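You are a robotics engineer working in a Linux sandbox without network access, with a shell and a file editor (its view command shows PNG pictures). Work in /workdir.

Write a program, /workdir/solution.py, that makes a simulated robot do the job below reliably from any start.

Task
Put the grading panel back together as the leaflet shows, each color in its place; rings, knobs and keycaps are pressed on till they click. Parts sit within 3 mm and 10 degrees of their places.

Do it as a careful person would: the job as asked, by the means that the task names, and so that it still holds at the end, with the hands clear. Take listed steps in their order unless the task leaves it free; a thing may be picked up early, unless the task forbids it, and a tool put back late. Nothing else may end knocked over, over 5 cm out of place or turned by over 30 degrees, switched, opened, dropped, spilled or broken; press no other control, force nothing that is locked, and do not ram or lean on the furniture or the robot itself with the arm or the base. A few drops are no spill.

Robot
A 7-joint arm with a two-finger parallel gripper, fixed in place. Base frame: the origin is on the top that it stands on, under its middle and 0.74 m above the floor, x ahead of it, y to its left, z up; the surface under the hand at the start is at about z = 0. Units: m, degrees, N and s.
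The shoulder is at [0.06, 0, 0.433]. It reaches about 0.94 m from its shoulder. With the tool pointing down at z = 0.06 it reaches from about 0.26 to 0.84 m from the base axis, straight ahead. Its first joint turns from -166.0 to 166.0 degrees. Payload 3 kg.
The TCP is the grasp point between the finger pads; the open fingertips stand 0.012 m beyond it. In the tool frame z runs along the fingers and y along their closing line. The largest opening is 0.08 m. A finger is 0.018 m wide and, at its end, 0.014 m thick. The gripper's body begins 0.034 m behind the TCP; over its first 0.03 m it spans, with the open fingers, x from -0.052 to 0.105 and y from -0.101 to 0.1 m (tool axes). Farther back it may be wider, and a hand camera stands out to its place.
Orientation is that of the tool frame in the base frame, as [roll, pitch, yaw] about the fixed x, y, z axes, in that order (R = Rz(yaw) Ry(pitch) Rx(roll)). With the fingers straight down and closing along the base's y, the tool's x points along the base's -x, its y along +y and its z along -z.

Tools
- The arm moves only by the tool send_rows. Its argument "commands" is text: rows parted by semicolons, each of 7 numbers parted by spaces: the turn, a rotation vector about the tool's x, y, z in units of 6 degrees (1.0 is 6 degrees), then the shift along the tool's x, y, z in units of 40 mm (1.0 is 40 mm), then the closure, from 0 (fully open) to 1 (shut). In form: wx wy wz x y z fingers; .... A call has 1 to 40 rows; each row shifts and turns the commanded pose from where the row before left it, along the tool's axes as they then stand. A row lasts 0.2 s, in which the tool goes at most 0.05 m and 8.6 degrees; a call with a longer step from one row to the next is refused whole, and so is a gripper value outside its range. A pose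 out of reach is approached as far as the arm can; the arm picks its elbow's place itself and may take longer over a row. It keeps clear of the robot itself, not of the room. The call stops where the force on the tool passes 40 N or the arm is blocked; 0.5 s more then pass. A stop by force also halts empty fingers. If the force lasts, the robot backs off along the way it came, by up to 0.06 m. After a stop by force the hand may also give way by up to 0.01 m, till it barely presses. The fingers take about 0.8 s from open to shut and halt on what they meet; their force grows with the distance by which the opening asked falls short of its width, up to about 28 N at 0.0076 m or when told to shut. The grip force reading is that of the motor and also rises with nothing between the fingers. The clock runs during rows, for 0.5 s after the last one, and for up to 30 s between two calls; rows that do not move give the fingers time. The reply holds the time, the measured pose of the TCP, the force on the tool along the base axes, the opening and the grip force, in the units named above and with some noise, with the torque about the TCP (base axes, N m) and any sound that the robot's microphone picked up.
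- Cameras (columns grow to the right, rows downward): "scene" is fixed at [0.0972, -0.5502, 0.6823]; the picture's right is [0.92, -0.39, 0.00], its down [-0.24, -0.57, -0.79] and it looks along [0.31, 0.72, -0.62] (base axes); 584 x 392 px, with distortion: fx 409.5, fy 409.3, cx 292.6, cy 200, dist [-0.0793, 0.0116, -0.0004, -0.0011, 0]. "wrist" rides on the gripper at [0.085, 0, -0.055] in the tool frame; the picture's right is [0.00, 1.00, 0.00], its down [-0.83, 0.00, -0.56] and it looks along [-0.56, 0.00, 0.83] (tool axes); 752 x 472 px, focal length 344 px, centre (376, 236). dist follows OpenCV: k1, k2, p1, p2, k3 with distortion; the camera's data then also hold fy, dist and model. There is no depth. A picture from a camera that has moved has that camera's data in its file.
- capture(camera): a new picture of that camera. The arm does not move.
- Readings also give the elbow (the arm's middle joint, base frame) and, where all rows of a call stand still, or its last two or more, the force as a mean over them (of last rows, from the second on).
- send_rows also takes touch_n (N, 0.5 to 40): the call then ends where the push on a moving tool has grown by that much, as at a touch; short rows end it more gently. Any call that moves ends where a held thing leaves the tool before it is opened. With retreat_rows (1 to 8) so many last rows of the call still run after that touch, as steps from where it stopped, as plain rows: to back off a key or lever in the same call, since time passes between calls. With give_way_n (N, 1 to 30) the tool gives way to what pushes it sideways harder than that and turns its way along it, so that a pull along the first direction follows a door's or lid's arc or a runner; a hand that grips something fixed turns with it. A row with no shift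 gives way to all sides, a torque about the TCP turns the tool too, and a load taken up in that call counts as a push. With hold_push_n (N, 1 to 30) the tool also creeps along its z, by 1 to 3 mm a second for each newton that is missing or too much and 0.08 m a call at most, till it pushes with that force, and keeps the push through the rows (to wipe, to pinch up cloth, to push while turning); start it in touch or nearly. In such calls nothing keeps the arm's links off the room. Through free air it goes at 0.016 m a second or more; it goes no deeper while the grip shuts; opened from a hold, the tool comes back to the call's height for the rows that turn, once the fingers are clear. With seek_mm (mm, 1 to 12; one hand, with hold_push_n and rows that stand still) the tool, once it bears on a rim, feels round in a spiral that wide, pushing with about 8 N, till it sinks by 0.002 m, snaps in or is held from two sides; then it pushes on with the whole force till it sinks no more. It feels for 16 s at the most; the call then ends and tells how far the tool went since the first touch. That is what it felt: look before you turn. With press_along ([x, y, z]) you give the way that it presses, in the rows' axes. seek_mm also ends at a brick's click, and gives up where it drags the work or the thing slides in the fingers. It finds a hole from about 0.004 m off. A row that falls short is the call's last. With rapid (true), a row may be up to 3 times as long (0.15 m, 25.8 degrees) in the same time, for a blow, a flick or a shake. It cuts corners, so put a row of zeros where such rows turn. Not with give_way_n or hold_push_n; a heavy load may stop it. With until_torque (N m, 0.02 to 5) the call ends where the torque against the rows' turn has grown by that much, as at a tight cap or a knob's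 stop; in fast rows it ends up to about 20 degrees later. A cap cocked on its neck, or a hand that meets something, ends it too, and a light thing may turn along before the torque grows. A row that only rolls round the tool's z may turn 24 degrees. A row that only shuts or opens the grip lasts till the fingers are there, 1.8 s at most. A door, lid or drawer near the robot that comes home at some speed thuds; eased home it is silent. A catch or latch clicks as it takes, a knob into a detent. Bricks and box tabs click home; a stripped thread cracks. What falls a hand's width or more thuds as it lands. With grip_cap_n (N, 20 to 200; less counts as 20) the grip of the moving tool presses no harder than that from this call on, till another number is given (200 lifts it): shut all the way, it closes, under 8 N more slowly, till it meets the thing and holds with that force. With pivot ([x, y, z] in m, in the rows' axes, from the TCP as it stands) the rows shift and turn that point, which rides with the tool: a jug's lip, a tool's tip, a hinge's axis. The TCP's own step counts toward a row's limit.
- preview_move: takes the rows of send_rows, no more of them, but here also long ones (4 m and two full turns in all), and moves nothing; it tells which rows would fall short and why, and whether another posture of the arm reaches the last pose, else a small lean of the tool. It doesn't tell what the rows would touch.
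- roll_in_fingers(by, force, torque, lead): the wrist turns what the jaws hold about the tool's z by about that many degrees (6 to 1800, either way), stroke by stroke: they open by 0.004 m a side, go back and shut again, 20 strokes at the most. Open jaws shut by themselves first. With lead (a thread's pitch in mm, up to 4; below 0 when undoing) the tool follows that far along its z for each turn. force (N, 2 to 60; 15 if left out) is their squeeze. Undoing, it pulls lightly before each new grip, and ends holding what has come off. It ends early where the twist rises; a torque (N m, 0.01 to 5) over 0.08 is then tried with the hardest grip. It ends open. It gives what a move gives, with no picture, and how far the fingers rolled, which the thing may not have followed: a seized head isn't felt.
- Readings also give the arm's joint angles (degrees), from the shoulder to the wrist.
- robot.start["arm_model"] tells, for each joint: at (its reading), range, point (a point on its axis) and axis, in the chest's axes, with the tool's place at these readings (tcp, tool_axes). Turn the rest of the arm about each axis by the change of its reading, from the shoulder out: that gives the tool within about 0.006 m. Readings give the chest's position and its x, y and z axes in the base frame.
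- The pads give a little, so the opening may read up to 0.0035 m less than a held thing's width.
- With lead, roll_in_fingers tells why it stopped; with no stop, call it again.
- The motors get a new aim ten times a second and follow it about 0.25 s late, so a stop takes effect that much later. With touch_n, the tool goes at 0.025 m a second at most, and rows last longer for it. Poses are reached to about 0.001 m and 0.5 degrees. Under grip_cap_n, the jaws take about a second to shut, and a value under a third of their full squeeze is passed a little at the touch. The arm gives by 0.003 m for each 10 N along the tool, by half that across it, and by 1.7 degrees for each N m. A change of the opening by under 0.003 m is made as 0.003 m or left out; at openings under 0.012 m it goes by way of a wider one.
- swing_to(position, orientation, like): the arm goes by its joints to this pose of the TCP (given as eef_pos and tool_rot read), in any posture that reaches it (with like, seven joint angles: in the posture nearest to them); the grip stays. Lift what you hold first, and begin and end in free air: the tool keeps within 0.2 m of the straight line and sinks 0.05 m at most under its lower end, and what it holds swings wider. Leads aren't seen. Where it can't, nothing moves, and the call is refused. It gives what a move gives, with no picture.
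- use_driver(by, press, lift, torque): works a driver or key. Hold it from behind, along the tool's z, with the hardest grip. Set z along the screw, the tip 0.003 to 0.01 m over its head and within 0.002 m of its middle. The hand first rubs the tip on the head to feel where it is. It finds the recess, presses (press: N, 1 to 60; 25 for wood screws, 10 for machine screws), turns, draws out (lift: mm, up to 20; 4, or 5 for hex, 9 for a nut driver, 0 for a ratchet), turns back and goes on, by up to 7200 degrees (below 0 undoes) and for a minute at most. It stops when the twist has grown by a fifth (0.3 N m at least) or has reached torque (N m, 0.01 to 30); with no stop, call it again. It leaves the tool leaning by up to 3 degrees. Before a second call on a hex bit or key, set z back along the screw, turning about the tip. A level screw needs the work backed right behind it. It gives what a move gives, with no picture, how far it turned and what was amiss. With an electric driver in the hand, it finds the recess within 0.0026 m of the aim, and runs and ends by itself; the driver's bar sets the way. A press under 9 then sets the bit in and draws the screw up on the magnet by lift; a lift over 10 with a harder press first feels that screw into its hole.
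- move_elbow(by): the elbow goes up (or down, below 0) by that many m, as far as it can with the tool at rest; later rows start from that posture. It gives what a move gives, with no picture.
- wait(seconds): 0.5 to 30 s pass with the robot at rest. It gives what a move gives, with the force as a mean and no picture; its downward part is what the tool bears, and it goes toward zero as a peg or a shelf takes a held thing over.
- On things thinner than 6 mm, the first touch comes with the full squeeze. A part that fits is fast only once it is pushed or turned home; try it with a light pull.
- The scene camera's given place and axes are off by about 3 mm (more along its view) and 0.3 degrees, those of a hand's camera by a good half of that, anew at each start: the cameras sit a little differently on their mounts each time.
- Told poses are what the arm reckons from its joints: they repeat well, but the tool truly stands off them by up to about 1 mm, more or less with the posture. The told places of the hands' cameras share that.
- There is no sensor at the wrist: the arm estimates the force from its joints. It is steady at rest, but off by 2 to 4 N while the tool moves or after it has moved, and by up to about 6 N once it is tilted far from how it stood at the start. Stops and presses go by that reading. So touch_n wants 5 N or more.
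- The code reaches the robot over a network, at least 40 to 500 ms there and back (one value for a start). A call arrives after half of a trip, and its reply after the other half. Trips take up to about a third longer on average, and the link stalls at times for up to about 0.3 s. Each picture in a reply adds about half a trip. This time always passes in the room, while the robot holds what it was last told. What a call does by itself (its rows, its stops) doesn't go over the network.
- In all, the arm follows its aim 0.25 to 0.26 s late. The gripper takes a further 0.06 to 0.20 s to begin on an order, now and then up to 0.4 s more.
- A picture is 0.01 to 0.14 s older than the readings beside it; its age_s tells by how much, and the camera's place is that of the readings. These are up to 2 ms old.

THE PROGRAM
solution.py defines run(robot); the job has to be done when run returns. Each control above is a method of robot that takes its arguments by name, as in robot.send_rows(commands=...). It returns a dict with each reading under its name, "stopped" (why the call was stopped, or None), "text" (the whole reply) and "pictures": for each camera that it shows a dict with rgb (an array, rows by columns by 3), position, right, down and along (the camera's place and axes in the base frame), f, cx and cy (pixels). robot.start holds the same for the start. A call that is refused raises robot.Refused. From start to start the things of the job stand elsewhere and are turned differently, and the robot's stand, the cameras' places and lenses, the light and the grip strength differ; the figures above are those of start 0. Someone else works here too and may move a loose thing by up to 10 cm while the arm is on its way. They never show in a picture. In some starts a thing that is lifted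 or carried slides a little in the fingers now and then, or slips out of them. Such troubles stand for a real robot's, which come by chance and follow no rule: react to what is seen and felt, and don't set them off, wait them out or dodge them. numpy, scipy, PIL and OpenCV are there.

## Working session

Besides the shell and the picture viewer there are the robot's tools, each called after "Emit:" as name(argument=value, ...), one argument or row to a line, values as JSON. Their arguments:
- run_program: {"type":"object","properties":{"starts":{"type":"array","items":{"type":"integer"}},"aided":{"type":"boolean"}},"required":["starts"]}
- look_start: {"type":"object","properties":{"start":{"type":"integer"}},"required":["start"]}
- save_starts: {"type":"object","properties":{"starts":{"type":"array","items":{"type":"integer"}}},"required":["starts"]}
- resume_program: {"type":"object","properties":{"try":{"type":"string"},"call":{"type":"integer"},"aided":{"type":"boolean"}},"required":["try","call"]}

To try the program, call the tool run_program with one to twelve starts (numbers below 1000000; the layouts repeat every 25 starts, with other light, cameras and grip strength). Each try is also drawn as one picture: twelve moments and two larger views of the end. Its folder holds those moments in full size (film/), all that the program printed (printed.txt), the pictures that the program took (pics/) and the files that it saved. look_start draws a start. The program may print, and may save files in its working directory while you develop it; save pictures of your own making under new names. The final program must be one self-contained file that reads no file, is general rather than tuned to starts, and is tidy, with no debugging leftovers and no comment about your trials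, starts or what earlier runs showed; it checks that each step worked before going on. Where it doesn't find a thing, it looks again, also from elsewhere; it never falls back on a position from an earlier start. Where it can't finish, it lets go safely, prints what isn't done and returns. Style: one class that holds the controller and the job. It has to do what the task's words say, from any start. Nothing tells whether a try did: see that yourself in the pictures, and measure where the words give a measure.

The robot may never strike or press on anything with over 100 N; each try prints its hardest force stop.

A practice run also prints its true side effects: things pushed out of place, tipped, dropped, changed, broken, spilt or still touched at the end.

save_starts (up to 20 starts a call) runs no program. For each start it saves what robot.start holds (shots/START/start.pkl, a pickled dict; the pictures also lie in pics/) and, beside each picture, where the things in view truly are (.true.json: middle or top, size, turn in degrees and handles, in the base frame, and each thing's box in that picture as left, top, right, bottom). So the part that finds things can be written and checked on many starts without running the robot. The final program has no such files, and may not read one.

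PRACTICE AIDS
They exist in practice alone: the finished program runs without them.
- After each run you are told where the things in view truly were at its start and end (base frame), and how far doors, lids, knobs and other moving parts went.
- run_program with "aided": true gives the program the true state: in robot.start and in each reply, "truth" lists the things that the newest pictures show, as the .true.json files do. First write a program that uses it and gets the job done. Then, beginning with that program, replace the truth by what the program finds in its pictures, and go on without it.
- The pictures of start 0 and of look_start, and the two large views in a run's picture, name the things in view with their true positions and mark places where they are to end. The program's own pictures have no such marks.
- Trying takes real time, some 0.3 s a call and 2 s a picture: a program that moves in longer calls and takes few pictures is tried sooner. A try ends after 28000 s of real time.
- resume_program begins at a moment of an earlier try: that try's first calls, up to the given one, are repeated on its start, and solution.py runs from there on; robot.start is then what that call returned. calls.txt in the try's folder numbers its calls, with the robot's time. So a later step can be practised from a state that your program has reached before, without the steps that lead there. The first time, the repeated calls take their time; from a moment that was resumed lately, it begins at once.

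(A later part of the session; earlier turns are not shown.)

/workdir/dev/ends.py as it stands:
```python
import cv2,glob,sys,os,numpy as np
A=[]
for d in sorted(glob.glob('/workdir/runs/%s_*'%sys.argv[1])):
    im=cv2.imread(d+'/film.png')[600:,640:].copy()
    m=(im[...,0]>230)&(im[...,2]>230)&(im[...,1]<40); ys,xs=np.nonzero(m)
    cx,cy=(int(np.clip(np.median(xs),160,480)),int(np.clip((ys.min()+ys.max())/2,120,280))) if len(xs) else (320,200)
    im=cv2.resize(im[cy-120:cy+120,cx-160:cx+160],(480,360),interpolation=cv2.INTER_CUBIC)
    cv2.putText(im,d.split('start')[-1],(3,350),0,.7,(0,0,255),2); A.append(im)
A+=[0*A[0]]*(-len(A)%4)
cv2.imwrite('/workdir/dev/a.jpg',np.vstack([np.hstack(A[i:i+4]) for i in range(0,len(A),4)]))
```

View /workdir/runs/074_start1120/film.png

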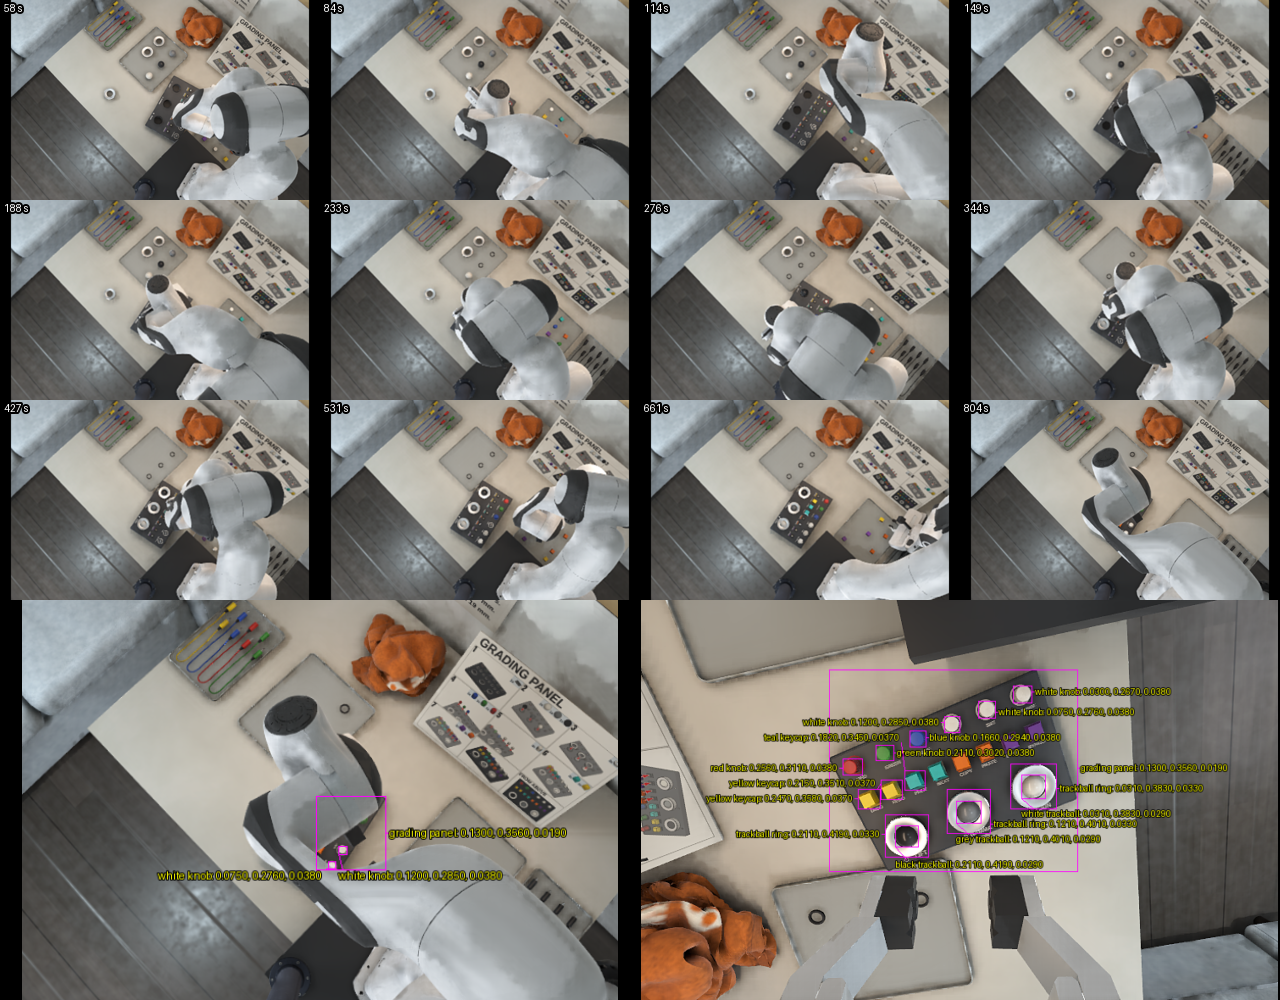

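View /workdir/dev/a.jpg

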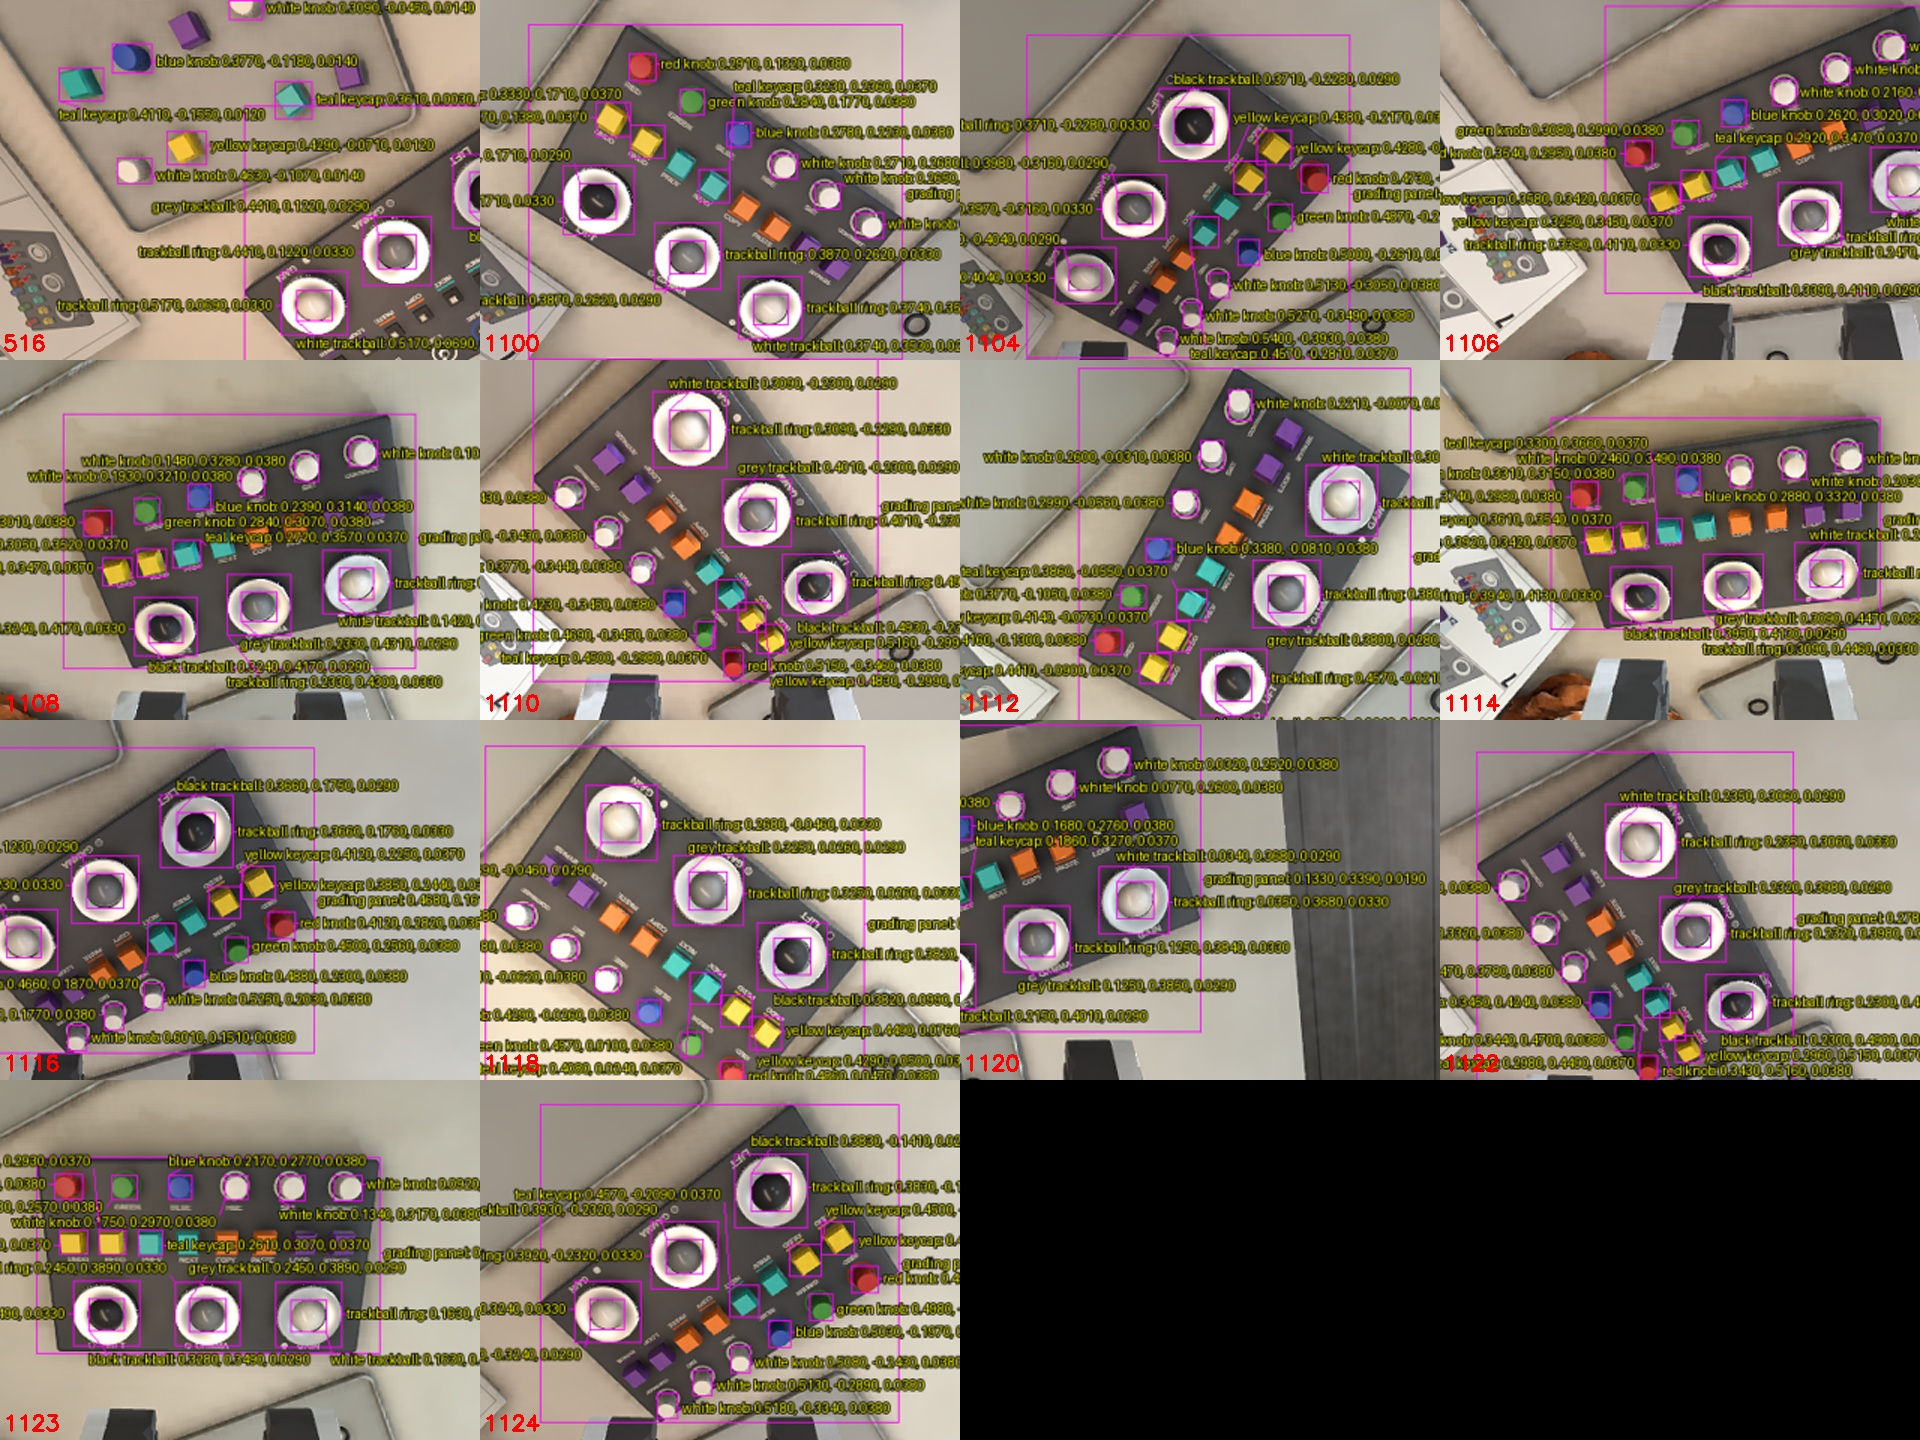

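Emit:
run_program(
  starts=[1200,1202,1204,1206,1208,1210,1212,1214,1216,1218,1220,1222],
)

```text
start 1200: the program ran to its end; ended at 704 s after 420 calls; force stops 0; side effects: none; picture: runs/075_start1200/film.png
truly, at the start (base frame, m): grading panel middle [0.342, 0.256, 0.019], turned 98.0 degrees; black trackball middle [0.295, 0.49, 0.022], turned 90.0 degrees; grey trackball middle [0.38, 0.49, 0.022], turned 90.0 degrees; white trackball middle [0.21, 0.49, 0.022], turned 90.0 degrees; trackball ring middle [0.217, 0.632, 0.011], turned -107.0 degrees; trackball ring middle [0.295, 0.59, 0.011], turned 90.0 degrees; trackball ring middle [0.38, 0.59, 0.011], turned 90.0 degrees; red knob middle [0.284, 0.019, 0.014], turned 90.0 degrees; green knob middle [0.283, -0.121, 0.014], turned 90.0 degrees; blue knob middle [0.334, -0.051, 0.014], turned 90.0 degrees; white knob middle [0.184, -0.05, 0.014], turned 90.0 degrees; white knob middle [0.234, -0.051, 0.014], turned 90.0 degrees; white knob middle [0.384, 0.019, 0.014], turned 90.0 degrees; yellow keycap middle [0.183, -0.12, 0.012], turned -99.0 degrees; yellow keycap middle [0.334, 0.019, 0.012], turned -90.0 degrees; teal keycap middle [0.234, 0.019, 0.012], turned -81.0 degrees
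truly, at the end (base frame, m): grading panel middle [0.341, 0.256, 0.019], turned 98.0 degrees; black trackball middle [0.4, 0.172, 0.029], turned 56.0 degrees; grey trackball middle [0.386, 0.263, 0.029], turned 74.0 degrees; white trackball middle [0.373, 0.354, 0.029], turned 57.0 degrees; trackball ring middle [0.386, 0.263, 0.033], turned -137.0 degrees; trackball ring middle [0.399, 0.172, 0.033], turned 90.0 degrees; trackball ring middle [0.373, 0.354, 0.033], turned 75.0 degrees; red knob middle [0.29, 0.133, 0.038], turned 120.0 degrees; green knob middle [0.283, 0.178, 0.038], turned 164.0 degrees; blue knob middle [0.277, 0.224, 0.038], turned 165.0 degrees; white knob middle [0.257, 0.36, 0.038], turned -135.0 degrees; white knob middle [0.263, 0.315, 0.038], turned 165.0 degrees; white knob middle [0.27, 0.269, 0.038], turned 149.0 degrees; yellow keycap middle [0.332, 0.172, 0.037], turned -171.0 degrees; yellow keycap middle [0.336, 0.139, 0.037], turned 8.0 degrees; teal keycap middle [0.322, 0.237, 0.037], turned 8.0 degrees

start 1202: the program ran to its end; ended at 614 s after 416 calls; force stops 0; side effects: none; picture: runs/075_start1202/film.png
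truly, at the start (base frame, m): grading panel middle [0.227, 0.36, 0.019], turned -160.0 degrees; black trackball middle [0.306, 0.576, 0.022], turned 91.0 degrees; grey trackball middle [0.391, 0.577, 0.022], turned 91.0 degrees; white trackball middle [0.221, 0.575, 0.022], turned 91.0 degrees; trackball ring middle [0.081, 0.599, 0.007], turned -3.0 degrees; trackball ring middle [0.305, 0.676, 0.011], turned 91.0 degrees; trackball ring middle [0.39, 0.677, 0.011], turned 91.0 degrees; red knob middle [0.283, 0.123, 0.014], turned 91.0 degrees; green knob middle [0.286, -0.017, 0.014], turned 91.0 degrees; blue knob middle [0.335, 0.054, 0.014], turned 91.0 degrees; white knob middle [0.235, 0.052, 0.014], turned 91.0 degrees; white knob middle [0.383, 0.124, 0.014], turned 91.0 degrees; yellow keycap middle [0.333, 0.124, 0.012], turned -89.0 degrees; teal keycap middle [0.233, 0.122, 0.012], turned -80.0 degrees; teal keycap middle [0.385, 0.054, 0.012], turned -98.0 degrees; orange keycap middle [0.236, -0.018, 0.012], turned -89.0 degrees
truly, at the end (base frame, m): grading panel middle [0.227, 0.36, 0.019], turned -161.0 degrees; black trackball middle [0.298, 0.434, 0.029], turned 87.0 degrees; grey trackball middle [0.211, 0.403, 0.029], turned 107.0 degrees; white trackball middle [0.125, 0.373, 0.029], turned 91.0 degrees; trackball ring middle [0.125, 0.372, 0.033], turned -31.0 degrees; trackball ring middle [0.211, 0.403, 0.033], turned 120.0 degrees; trackball ring middle [0.298, 0.434, 0.033], turned 91.0 degrees; red knob middle [0.358, 0.334, 0.038], turned 106.0 degrees; green knob middle [0.314, 0.319, 0.038], turned 136.0 degrees; blue knob middle [0.271, 0.303, 0.038], turned 136.0 degrees; white knob middle [0.228, 0.288, 0.038], turned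 76.0 degrees; white knob middle [0.184, 0.273, 0.038], turned 136.0 degrees; white knob middle [0.141, 0.257, 0.038], turned 151.0 degrees; yellow keycap middle [0.343, 0.378, 0.037], turned 20.0 degrees; yellow keycap middle [0.311, 0.367, 0.037], turned -71.0 degrees; teal keycap middle [0.28, 0.356, 0.037], turned -70.0 degrees

start 1204: the program ran to its end; ended at 635 s after 388 calls; force stops 0; side effects: none; picture: runs/075_start1204/film.png
truly, at the start (base frame, m): grading panel middle [0.443, -0.303, 0.019], turned -73.0 degrees; black trackball middle [0.69, -0.295, 0.022], turned 0.0 degrees; grey trackball middle [0.69, -0.38, 0.022], turned 0.0 degrees; white trackball middle [0.69, -0.21, 0.022], turned 0.0 degrees; trackball ring middle [0.784, -0.081, 0.007], turned 107.0 degrees; trackball ring middle [0.79, -0.295, 0.011], turned 0.0 degrees; trackball ring middle [0.79, -0.38, 0.011], turned 0.0 degrees; red knob middle [0.234, -0.286, 0.014], turned 3.0 degrees; green knob middle [0.094, -0.293, 0.014], turned 3.0 degrees; blue knob middle [0.166, -0.339, 0.014], turned 3.0 degrees; white knob middle [0.159, -0.189, 0.014], turned 3.0 degrees; white knob middle [0.161, -0.239, 0.014], turned 3.0 degrees; white knob middle [0.239, -0.386, 0.014], turned 3.0 degrees; yellow keycap middle [0.089, -0.193, 0.012], turned 174.0 degrees; yellow keycap middle [0.236, -0.336, 0.012], turned -177.0 degrees; teal keycap middle [0.231, -0.236, 0.012], turned -168.0 degrees
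truly, at the end (base frame, m): grading panel middle [0.443, -0.302, 0.019], turned -73.0 degrees; black trackball middle [0.372, -0.227, 0.029], turned 0.0 degrees; grey trackball middle [0.398, -0.316, 0.029], turned -17.0 degrees; white trackball middle [0.425, -0.404, 0.029], turned -32.0 degrees; trackball ring middle [0.372, -0.227, 0.033], turned 92.0 degrees; trackball ring middle [0.399, -0.315, 0.033], turned -165.0 degrees; trackball ring middle [0.425, -0.403, 0.033], turned -169.0 degrees; red knob middle [0.474, -0.172, 0.038], turned 34.0 degrees; green knob middle [0.487, -0.216, 0.038], turned 68.0 degrees; blue knob middle [0.501, -0.26, 0.038], turned 48.0 degrees; white knob middle [0.541, -0.392, 0.038], turned -13.0 degrees; white knob middle [0.528, -0.348, 0.038], turned 18.0 degrees; white knob middle [0.514, -0.304, 0.038], turned 33.0 degrees; yellow keycap middle [0.439, -0.217, 0.037], turned 16.0 degrees; yellow keycap middle [0.429, -0.185, 0.037], turned -163.0 degrees; teal keycap middle [0.458, -0.28, 0.037], turned -163.0 degrees

start 1206: the program ran to its end; ended at 622 s after 403 calls; force stops 0; side effects: none; picture: runs/075_start1206/film.png
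truly, at the start (base frame, m): grading panel middle [0.244, 0.371, 0.019], turned 176.0 degrees; black trackball middle [0.283, 0.607, 0.022], turned 73.0 degrees; grey trackball middle [0.365, 0.583, 0.022], turned 73.0 degrees; white trackball middle [0.202, 0.632, 0.022], turned 73.0 degrees; trackball ring middle [0.082, 0.682, 0.007], turned -24.0 degrees; trackball ring middle [0.312, 0.703, 0.011], turned 73.0 degrees; trackball ring middle [0.394, 0.678, 0.011], turned 73.0 degrees; red knob middle [0.285, 0.168, 0.014], turned 91.0 degrees; green knob middle [0.289, 0.028, 0.014], turned 91.0 degrees; blue knob middle [0.337, 0.1, 0.014], turned 91.0 degrees; white knob middle [0.187, 0.096, 0.014], turned 91.0 degrees; white knob middle [0.237, 0.097, 0.014], turned 91.0 degrees; white knob middle [0.385, 0.171, 0.014], turned 91.0 degrees; yellow keycap middle [0.189, 0.026, 0.012], turned -98.0 degrees; yellow keycap middle [0.335, 0.17, 0.012], turned -89.0 degrees; teal keycap middle [0.235, 0.167, 0.012], turned -80.0 degrees
truly, at the end (base frame, m): grading panel middle [0.244, 0.371, 0.019], turned 176.0 degrees; black trackball middle [0.339, 0.411, 0.029], turned 59.0 degrees; grey trackball middle [0.247, 0.417, 0.029], turned 72.0 degrees; white trackball middle [0.155, 0.423, 0.029], turned 71.0 degrees; trackball ring middle [0.156, 0.423, 0.033], turned -37.0 degrees; trackball ring middle [0.247, 0.417, 0.033], turned 105.0 degrees; trackball ring middle [0.339, 0.411, 0.033], turned 88.0 degrees; red knob middle [0.354, 0.296, 0.038], turned 107.0 degrees; green knob middle [0.308, 0.299, 0.038], turned 121.0 degrees; blue knob middle [0.263, 0.302, 0.038], turned 136.0 degrees; white knob middle [0.217, 0.305, 0.038], turned 121.0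 degrees; white knob middle [0.171, 0.308, 0.038], turned 107.0 degrees; white knob middle [0.125, 0.311, 0.038], turned 107.0 degrees; yellow keycap middle [0.358, 0.342, 0.037], turned 176.0 degrees; yellow keycap middle [0.325, 0.345, 0.037], turned -93.0 degrees; teal keycap middle [0.292, 0.347, 0.037], turned 86.0 degrees

start 1208: the program ran to its end; ended at 638 s after 416 calls; force stops 0; side effects: none; picture: runs/075_start1208/film.png
truly, at the start (base frame, m): grading panel middle [0.227, 0.386, 0.019], turned 171.0 degrees; black trackball middle [0.293, 0.597, 0.022], turned 92.0 degrees; grey trackball middle [0.378, 0.6, 0.022], turned 92.0 degrees; white trackball middle [0.208, 0.595, 0.022], turned 92.0 degrees; trackball ring middle [0.187, 0.703, 0.011], turned 92.0 degrees; trackball ring middle [0.29, 0.697, 0.011], turned 92.0 degrees; trackball ring middle [0.375, 0.7, 0.011], turned 92.0 degrees; red knob middle [0.284, 0.135, 0.014], turned 93.0 degrees; green knob middle [0.291, -0.005, 0.014], turned 93.0 degrees; blue knob middle [0.337, 0.067, 0.014], turned 93.0 degrees; white knob middle [0.188, 0.06, 0.014], turned 93.0 degrees; white knob middle [0.238, 0.062, 0.014], turned 93.0 degrees; white knob middle [0.384, 0.14, 0.014], turned 93.0 degrees; yellow keycap middle [0.191, -0.01, 0.012], turned -96.0 degrees; yellow keycap middle [0.334, 0.137, 0.012], turned -87.0 degrees; teal keycap middle [0.234, 0.132, 0.012], turned -78.0 degrees
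truly, at the end (base frame, m): grading panel middle [0.227, 0.385, 0.019], turned 171.0 degrees; black trackball middle [0.324, 0.417, 0.029], turned 78.0 degrees; grey trackball middle [0.234, 0.43, 0.029], turned 102.0 degrees; white trackball middle [0.143, 0.444, 0.029], turned 91.0 degrees; trackball ring middle [0.143, 0.444, 0.033], turned 152.0 degrees; trackball ring middle [0.234, 0.43, 0.033], turned 106.0 degrees; trackball ring middle [0.325, 0.416, 0.033], turned -178.0 degrees; red knob middle [0.33, 0.3, 0.038], turned 93.0 degrees; green knob middle [0.285, 0.307, 0.038], turned 155.0 degrees; blue knob middle [0.239, 0.314, 0.038], turned 138.0 degrees; white knob middle [0.194, 0.321, 0.038], turned 63.0 degrees; white knob middle [0.148, 0.328, 0.038], turned 123.0 degrees; white knob middle [0.103, 0.335, 0.038], turned 138.0 degrees; yellow keycap middle [0.338, 0.347, 0.037], turned -9.0 degrees; yellow keycap middle [0.305, 0.352, 0.037], turned -99.0 degrees; teal keycap middle [0.272, 0.357, 0.037], turned 82.0 degrees

start 1210: the program ran to its end; ended at 753 s after 380 calls; force stops 0; side effects: none; picture: runs/075_start1210/film.png
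truly, at the start (base frame, m): grading panel middle [0.401, -0.276, 0.019], turned 179.0 degrees; black trackball middle [0.639, -0.294, 0.022], turned -2.0 degrees; grey trackball middle [0.636, -0.378, 0.022], turned -2.0 degrees; white trackball middle [0.642, -0.209, 0.022], turned -2.0 degrees; trackball ring middle [0.665, -0.048, 0.007], turned -6.0 degrees; trackball ring middle [0.739, -0.297, 0.011], turned -2.0 degrees; trackball ring middle [0.736, -0.382, 0.011], turned -2.0 degrees; red knob middle [0.175, -0.295, 0.014], turned 0.0 degrees; green knob middle [0.035, -0.295, 0.014], turned 0.0 degrees; blue knob middle [0.105, -0.345, 0.014], turned 0.0 degrees; white knob middle [0.105, -0.195, 0.014], turned 0.0 degrees; white knob middle [0.105, -0.245, 0.014], turned 0.0 degrees; white knob middle [0.175, -0.395, 0.014], turned 0.0 degrees; yellow keycap middle [0.175, -0.345, 0.012], turned 180.0 degrees; teal keycap middle [0.175, -0.245, 0.012], turned -171.0 degrees; teal keycap middle [0.105, -0.395, 0.012], turned 171.0 degrees
truly, at the end (base frame, m): grading panel middle [0.4, -0.275, 0.019], turned 179.0 degrees; black trackball middle [0.492, -0.23, 0.029], turned -4.0 degrees; grey trackball middle [0.401, -0.229, 0.029], turned -2.0 degrees; white trackball middle [0.309, -0.227, 0.029], turned -36.0 degrees; trackball ring middle [0.309, -0.228, 0.033], turned -61.0 degrees; trackball ring middle [0.401, -0.229, 0.033], turned 14.0 degrees; trackball ring middle [0.493, -0.23, 0.033], turned -123.0 degrees; red knob middle [0.514, -0.344, 0.038], turned 45.0 degrees; green knob middle [0.468, -0.344, 0.038], turned 45.0 degrees; blue knob middle [0.422, -0.343, 0.038], turned 45.0 degrees; white knob middle [0.376, -0.343, 0.038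], turned 15.0 degrees; white knob middle [0.33, -0.342, 0.038], turned 30.0 degrees; white knob middle [0.284, -0.342, 0.038], turned 15.0 degrees; yellow keycap middle [0.515, -0.297, 0.037], turned -91.0 degrees; yellow keycap middle [0.482, -0.297, 0.037], turned 179.0 degrees; teal keycap middle [0.449, -0.297, 0.037], turned -91.0 degrees

start 1212: the program ran to its end; ended at 573 s after 395 calls; force stops 0; side effects: none; picture: runs/075_start1212/film.png
truly, at the start (base frame, m): grading panel middle [0.356, -0.011, 0.019], turned 149.0 degrees; black trackball middle [0.551, 0.122, 0.022], turned 45.0 degrees; grey trackball middle [0.611, 0.062, 0.022], turned 45.0 degrees; white trackball middle [0.49, 0.181, 0.022], turned 45.0 degrees; trackball ring middle [0.469, 0.325, 0.007], turned 48.0 degrees; trackball ring middle [0.621, 0.193, 0.011], turned 45.0 degrees; trackball ring middle [0.682, 0.133, 0.011], turned 45.0 degrees; red knob middle [0.242, -0.183, 0.014], turned 41.0 degrees; green knob middle [0.137, -0.275, 0.014], turned 41.0 degrees; blue knob middle [0.222, -0.267, 0.014], turned 41.0 degrees; white knob middle [0.124, -0.154, 0.014], turned 41.0 degrees; white knob middle [0.156, -0.191, 0.014], turned 41.0 degrees; white knob middle [0.308, -0.258, 0.014], turned 41.0 degrees; yellow keycap middle [0.071, -0.2, 0.012], turned -148.0 degrees; yellow keycap middle [0.275, -0.221, 0.012], turned -139.0 degrees; teal keycap middle [0.209, -0.145, 0.012], turned -130.0 degrees
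truly, at the end (base frame, m): grading panel middle [0.357, -0.01, 0.019], turned 149.0 degrees; black trackball middle [0.459, -0.018, 0.029], turned 30.0 degrees; grey trackball middle [0.381, 0.029, 0.029], turned 44.0 degrees; white trackball middle [0.302, 0.077, 0.029], turned 30.0 degrees; trackball ring middle [0.302, 0.077, 0.033], turned 1.0 degrees; trackball ring middle [0.381, 0.029, 0.033], turned 45.0 degrees; trackball ring middle [0.459, -0.019, 0.033], turned 31.0 degrees; red knob middle [0.419, -0.128, 0.038], turned 86.0 degrees; green knob middle [0.38, -0.104, 0.038], turned 101.0 degrees; blue knob middle [0.341, -0.08, 0.038], turned 86.0 degrees; white knob middle [0.302, -0.056, 0.038], turned 86.0 degrees; white knob middle [0.262, -0.032, 0.038], turned 54.0 degrees; white knob middle [0.223, -0.008, 0.038], turned 85.0 degrees; yellow keycap middle [0.444, -0.088, 0.037], turned -122.0 degrees; yellow keycap middle [0.416, -0.071, 0.037], turned -121.0 degrees; teal keycap middle [0.388, -0.054, 0.037], turned -122.0 degrees

start 1214: the program ran to its end; ended at 639 s after 394 calls; force stops 0; side effects: none; picture: runs/075_start1214/film.png
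truly, at the start (base frame, m): grading panel middle [0.294, 0.406, 0.019], turned 159.0 degrees; black trackball middle [0.295, 0.64, 0.022], turned 90.0 degrees; grey trackball middle [0.38, 0.64, 0.022], turned 90.0 degrees; white trackball middle [0.21, 0.64, 0.022], turned 90.0 degrees; trackball ring middle [0.097, 0.694, 0.007], turned -20.0 degrees; trackball ring middle [0.295, 0.74, 0.011], turned 90.0 degrees; trackball ring middle [0.38, 0.74, 0.011], turned 90.0 degrees; red knob middle [0.292, 0.194, 0.014], turned 88.0 degrees; green knob middle [0.286, 0.054, 0.014], turned 88.0 degrees; blue knob middle [0.339, 0.122, 0.014], turned 88.0 degrees; white knob middle [0.189, 0.128, 0.014], turned 88.0 degrees; white knob middle [0.239, 0.126, 0.014], turned 88.0 degrees; white knob middle [0.392, 0.19, 0.014], turned 88.0 degrees; yellow keycap middle [0.186, 0.058, 0.012], turned -101.0 degrees; yellow keycap middle [0.342, 0.192, 0.012], turned -92.0 degrees; teal keycap middle [0.242, 0.196, 0.012], turned -83.0 degrees
truly, at the end (base frame, m): grading panel middle [0.294, 0.405, 0.019], turned 159.0 degrees; black trackball middle [0.396, 0.415, 0.029], turned 32.0 degrees; grey trackball middle [0.311, 0.448, 0.029], turned 87.0 degrees; white trackball middle [0.224, 0.48, 0.029], turned 92.0 degrees; trackball ring middle [0.224, 0.48, 0.033], turned -29.0 degrees; trackball ring middle [0.31, 0.448, 0.033], turned -44.0 degrees; trackball ring middle [0.396, 0.415, 0.033], turned -75.0 degrees; red knob middle [0.377, 0.3, 0.038], turned 72.0 degrees; green knob middle [0.334, 0.316, 0.038], turned 102.0 degrees; blue knob middle [0.291, 0.333, 0.038], turned 119.0 degrees; white knob middle [0.248, 0.349, 0.038], turned -153.0 degrees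; white knob middle [0.162, 0.382, 0.038], turned 147.0 degrees; white knob middle [0.205, 0.365, 0.038], turned 134.0 degrees; yellow keycap middle [0.395, 0.344, 0.037], turned 159.0 degrees; yellow keycap middle [0.364, 0.356, 0.037], turned -111.0 degrees; teal keycap middle [0.333, 0.367, 0.037], turned 69.0 degrees

start 1216: the program ran to its end; ended at 621 s after 374 calls; force stops 0; side effects: none; picture: runs/075_start1216/film.png
truly, at the start (base frame, m): grading panel middle [0.468, 0.16, 0.019], turned -35.0 degrees; black trackball middle [0.681, 0.283, 0.022], turned 42.0 degrees; grey trackball middle [0.738, 0.22, 0.022], turned 42.0 degrees; white trackball middle [0.624, 0.346, 0.022], turned 42.0 degrees; trackball ring middle [0.698, 0.413, 0.011], turned 42.0 degrees; trackball ring middle [0.755, 0.35, 0.011], turned 42.0 degrees; trackball ring middle [0.812, 0.287, 0.011], turned 42.0 degrees; red knob middle [0.395, -0.034, 0.014], turned 43.0 degrees; green knob middle [0.292, -0.129, 0.014], turned 43.0 degrees; blue knob middle [0.377, -0.118, 0.014], turned 43.0 degrees; white knob middle [0.275, -0.008, 0.014], turned 43.0 degrees; white knob middle [0.309, -0.045, 0.014], turned 43.0 degrees; white knob middle [0.463, -0.107, 0.014], turned 43.0 degrees; yellow keycap middle [0.224, -0.055, 0.012], turned -146.0 degrees; yellow keycap middle [0.429, -0.071, 0.012], turned -137.0 degrees; teal keycap middle [0.361, 0.003, 0.012], turned -128.0 degrees
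truly, at the end (base frame, m): grading panel middle [0.466, 0.159, 0.019], turned -35.0 degrees; black trackball middle [0.364, 0.175, 0.029], turned 43.0 degrees; grey trackball middle [0.44, 0.122, 0.029], turned 43.0 degrees; white trackball middle [0.515, 0.069, 0.029], turned 30.0 degrees; trackball ring middle [0.364, 0.174, 0.033], turned 75.0 degrees; trackball ring middle [0.44, 0.121, 0.033], turned -90.0 degrees; trackball ring middle [0.515, 0.069, 0.033], turned -110.0 degrees; red knob middle [0.411, 0.281, 0.038], turned 88.0 degrees; green knob middle [0.449, 0.254, 0.038], turned 88.0 degrees; blue knob middle [0.486, 0.228, 0.038], turned 73.0 degrees; white knob middle [0.599, 0.149, 0.038], turned 58.0 degrees; white knob middle [0.562, 0.175, 0.038], turned 74.0 degrees; white knob middle [0.524, 0.202, 0.038], turned 73.0 degrees; yellow keycap middle [0.411, 0.224, 0.037], turned -35.0 degrees; yellow keycap middle [0.384, 0.243, 0.037], turned -125.0 degrees; teal keycap middle [0.465, 0.186, 0.037], turned -125.0 degrees

start 1218: the program ran to its end; ended at 624 s after 403 calls; force stops 0; side effects: none; picture: runs/075_start1218/film.png
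truly, at the start (base frame, m): grading panel middle [0.363, -0.003, 0.019], turned -128.0 degrees; black trackball middle [0.555, 0.138, 0.022], turned 45.0 degrees; grey trackball middle [0.615, 0.078, 0.022], turned 45.0 degrees; white trackball middle [0.495, 0.198, 0.022], turned 45.0 degrees; trackball ring middle [0.419, 0.357, 0.007], turned 122.0 degrees; trackball ring middle [0.626, 0.208, 0.011], turned 45.0 degrees; trackball ring middle [0.686, 0.148, 0.011], turned 45.0 degrees; red knob middle [0.227, -0.185, 0.014], turned 44.0 degrees; green knob middle [0.126, -0.282, 0.014], turned 44.0 degrees; blue knob middle [0.211, -0.27, 0.014], turned 44.0 degrees; white knob middle [0.107, -0.161, 0.014], turned 44.0 degrees; white knob middle [0.142, -0.197, 0.014], turned 44.0 degrees; white knob middle [0.296, -0.258, 0.014], turned 44.0 degrees; yellow keycap middle [0.057, -0.21, 0.012], turned -145.0 degrees; yellow keycap middle [0.261, -0.221, 0.012], turned -136.0 degrees; teal keycap middle [0.192, -0.149, 0.012], turned -127.0 degrees
truly, at the end (base frame, m): grading panel middle [0.363, -0.002, 0.019], turned -128.0 degrees; black trackball middle [0.383, 0.099, 0.029], turned 45.0 degrees; grey trackball middle [0.326, 0.026, 0.029], turned 31.0 degrees; white trackball middle [0.27, -0.046, 0.029], turned 0.0 degrees; trackball ring middle [0.27, -0.046, 0.033], turned 47.0 degrees; trackball ring middle [0.326, 0.027, 0.033], turned 45.0 degrees; trackball ring middle [0.383, 0.099, 0.033], turned 45.0 degrees; red knob middle [0.487, 0.047, 0.038], turned 103.0 degrees; green knob middle [0.459, 0.011, 0.038], turned 133.0 degrees; blue knob middle [0.43, -0.025, 0.038], turned 104.0 degrees; white knob middle [0.402, -0.062, 0.038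], turned 133.0 degrees; white knob middle [0.374, -0.098, 0.038], turned 74.0 degrees; white knob middle [0.345, -0.134, 0.038], turned 59.0 degrees; yellow keycap middle [0.45, 0.076, 0.037], turned -38.0 degrees; yellow keycap middle [0.43, 0.05, 0.037], turned -38.0 degrees; teal keycap middle [0.41, 0.024, 0.037], turned -37.0 degrees

start 1220: the program ran to its end; ended at 640 s after 425 calls; force stops 0; side effects: none; picture: runs/075_start1220/film.png
truly, at the start (base frame, m): grading panel middle [0.218, 0.321, 0.019], turned -165.0 degrees; black trackball middle [0.308, 0.536, 0.022], turned 90.0 degrees; grey trackball middle [0.393, 0.535, 0.022], turned 90.0 degrees; white trackball middle [0.223, 0.536, 0.022], turned 90.0 degrees; trackball ring middle [0.019, 0.614, 0.007], turned -51.0 degrees; trackball ring middle [0.309, 0.636, 0.011], turned 90.0 degrees; trackball ring middle [0.394, 0.635, 0.011], turned 90.0 degrees; red knob middle [0.288, 0.123, 0.014], turned 90.0 degrees; green knob middle [0.289, -0.017, 0.014], turned 90.0 degrees; blue knob middle [0.338, 0.054, 0.014], turned 90.0 degrees; white knob middle [0.188, 0.053, 0.014], turned 90.0 degrees; white knob middle [0.238, 0.053, 0.014], turned 90.0 degrees; white knob middle [0.388, 0.124, 0.014], turned 90.0 degrees; yellow keycap middle [0.189, -0.017, 0.012], turned -99.0 degrees; yellow keycap middle [0.338, 0.124, 0.012], turned -90.0 degrees; teal keycap middle [0.238, 0.123, 0.012], turned -81.0 degrees
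truly, at the end (base frame, m): grading panel middle [0.214, 0.335, 0.019], turned -165.0 degrees; black trackball middle [0.29, 0.405, 0.029], turned 89.0 degrees; grey trackball middle [0.201, 0.38, 0.029], turned 105.0 degrees; white trackball middle [0.113, 0.355, 0.029], turned 86.0 degrees; trackball ring middle [0.113, 0.355, 0.033], turned -82.0 degrees; trackball ring middle [0.201, 0.38, 0.033], turned 120.0 degrees; trackball ring middle [0.29, 0.404, 0.033], turned 90.0 degrees; red knob middle [0.342, 0.3, 0.038], turned 106.0 degrees; green knob middle [0.298, 0.288, 0.038], turned 136.0 degrees; blue knob middle [0.254, 0.276, 0.038], turned 136.0 degrees; white knob middle [0.209, 0.264, 0.038], turned 16.0 degrees; white knob middle [0.165, 0.251, 0.038], turned 105.0 degrees; white knob middle [0.121, 0.239, 0.038], turned 166.0 degrees; yellow keycap middle [0.33, 0.346, 0.037], turned -165.0 degrees; yellow keycap middle [0.299, 0.337, 0.037], turned -75.0 degrees; teal keycap middle [0.267, 0.328, 0.037], turned -74.0 degrees

start 1222: the program ran to its end; ended at 616 s after 397 calls; force stops 0; side effects: none; picture: runs/075_start1222/film.png
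truly, at the start (base frame, m): grading panel middle [0.279, 0.401, 0.019], turned -88.0 degrees; black trackball middle [0.295, 0.64, 0.022], turned 90.0 degrees; grey trackball middle [0.38, 0.64, 0.022], turned 90.0 degrees; white trackball middle [0.21, 0.64, 0.022], turned 90.0 degrees; trackball ring middle [0.09, 0.678, 0.007], turned 24.0 degrees; trackball ring middle [0.295, 0.74, 0.011], turned 90.0 degrees; trackball ring middle [0.38, 0.74, 0.011], turned 90.0 degrees; red knob middle [0.29, 0.179, 0.014], turned 86.0 degrees; green knob middle [0.282, 0.039, 0.014], turned 86.0 degrees; blue knob middle [0.336, 0.106, 0.014], turned 86.0 degrees; white knob middle [0.186, 0.115, 0.014], turned 86.0 degrees; white knob middle [0.236, 0.112, 0.014], turned 86.0 degrees; white knob middle [0.39, 0.172, 0.014], turned 86.0 degrees; yellow keycap middle [0.182, 0.045, 0.012], turned -103.0 degrees; yellow keycap middle [0.34, 0.176, 0.012], turned -94.0 degrees; teal keycap middle [0.24, 0.182, 0.012], turned -85.0 degrees
truly, at the end (base frame, m): grading panel middle [0.278, 0.4, 0.019], turned -88.0 degrees; black trackball middle [0.229, 0.491, 0.029], turned 91.0 degrees; grey trackball middle [0.232, 0.399, 0.029], turned 89.0 degrees; white trackball middle [0.236, 0.307, 0.029], turned 78.0 degrees; trackball ring middle [0.235, 0.307, 0.033], turned -13.0 degrees; trackball ring middle [0.232, 0.399, 0.033], turned -37.0 degrees; trackball ring middle [0.229, 0.491, 0.033], turned -45.0 degrees; red knob middle [0.342, 0.518, 0.038], turned 101.0 degrees; green knob middle [0.343, 0.472, 0.038], turned 126.0 degrees; blue knob middle [0.345, 0.426, 0.038], turned 131.0 degrees; white knob middle [0.347, 0.38, 0.038], turned 131.0 degrees;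 white knob middle [0.348, 0.334, 0.038], turned 102.0 degrees; white knob middle [0.35, 0.288, 0.038], turned 102.0 degrees; yellow keycap middle [0.295, 0.517, 0.037], turned -88.0 degrees; yellow keycap middle [0.296, 0.484, 0.037], turned -88.0 degrees; teal keycap middle [0.297, 0.451, 0.037], turned -178.0 degrees
```

```bash
cd /workdir; ls runs/075_start1200/film; python3 dev/ends.py 075; cat runs/075_*/printed.txt; cmp solution.py dev/solution_v12.py && echo clean
```

```text
00_0s.png
01_31s.png
02_64s.png
03_90s.png
04_132s.png
05_165s.png
06_229s.png
07_286s.png
08_395s.png
09_488s.png
10_637s.png
11_704s.png
clean
```

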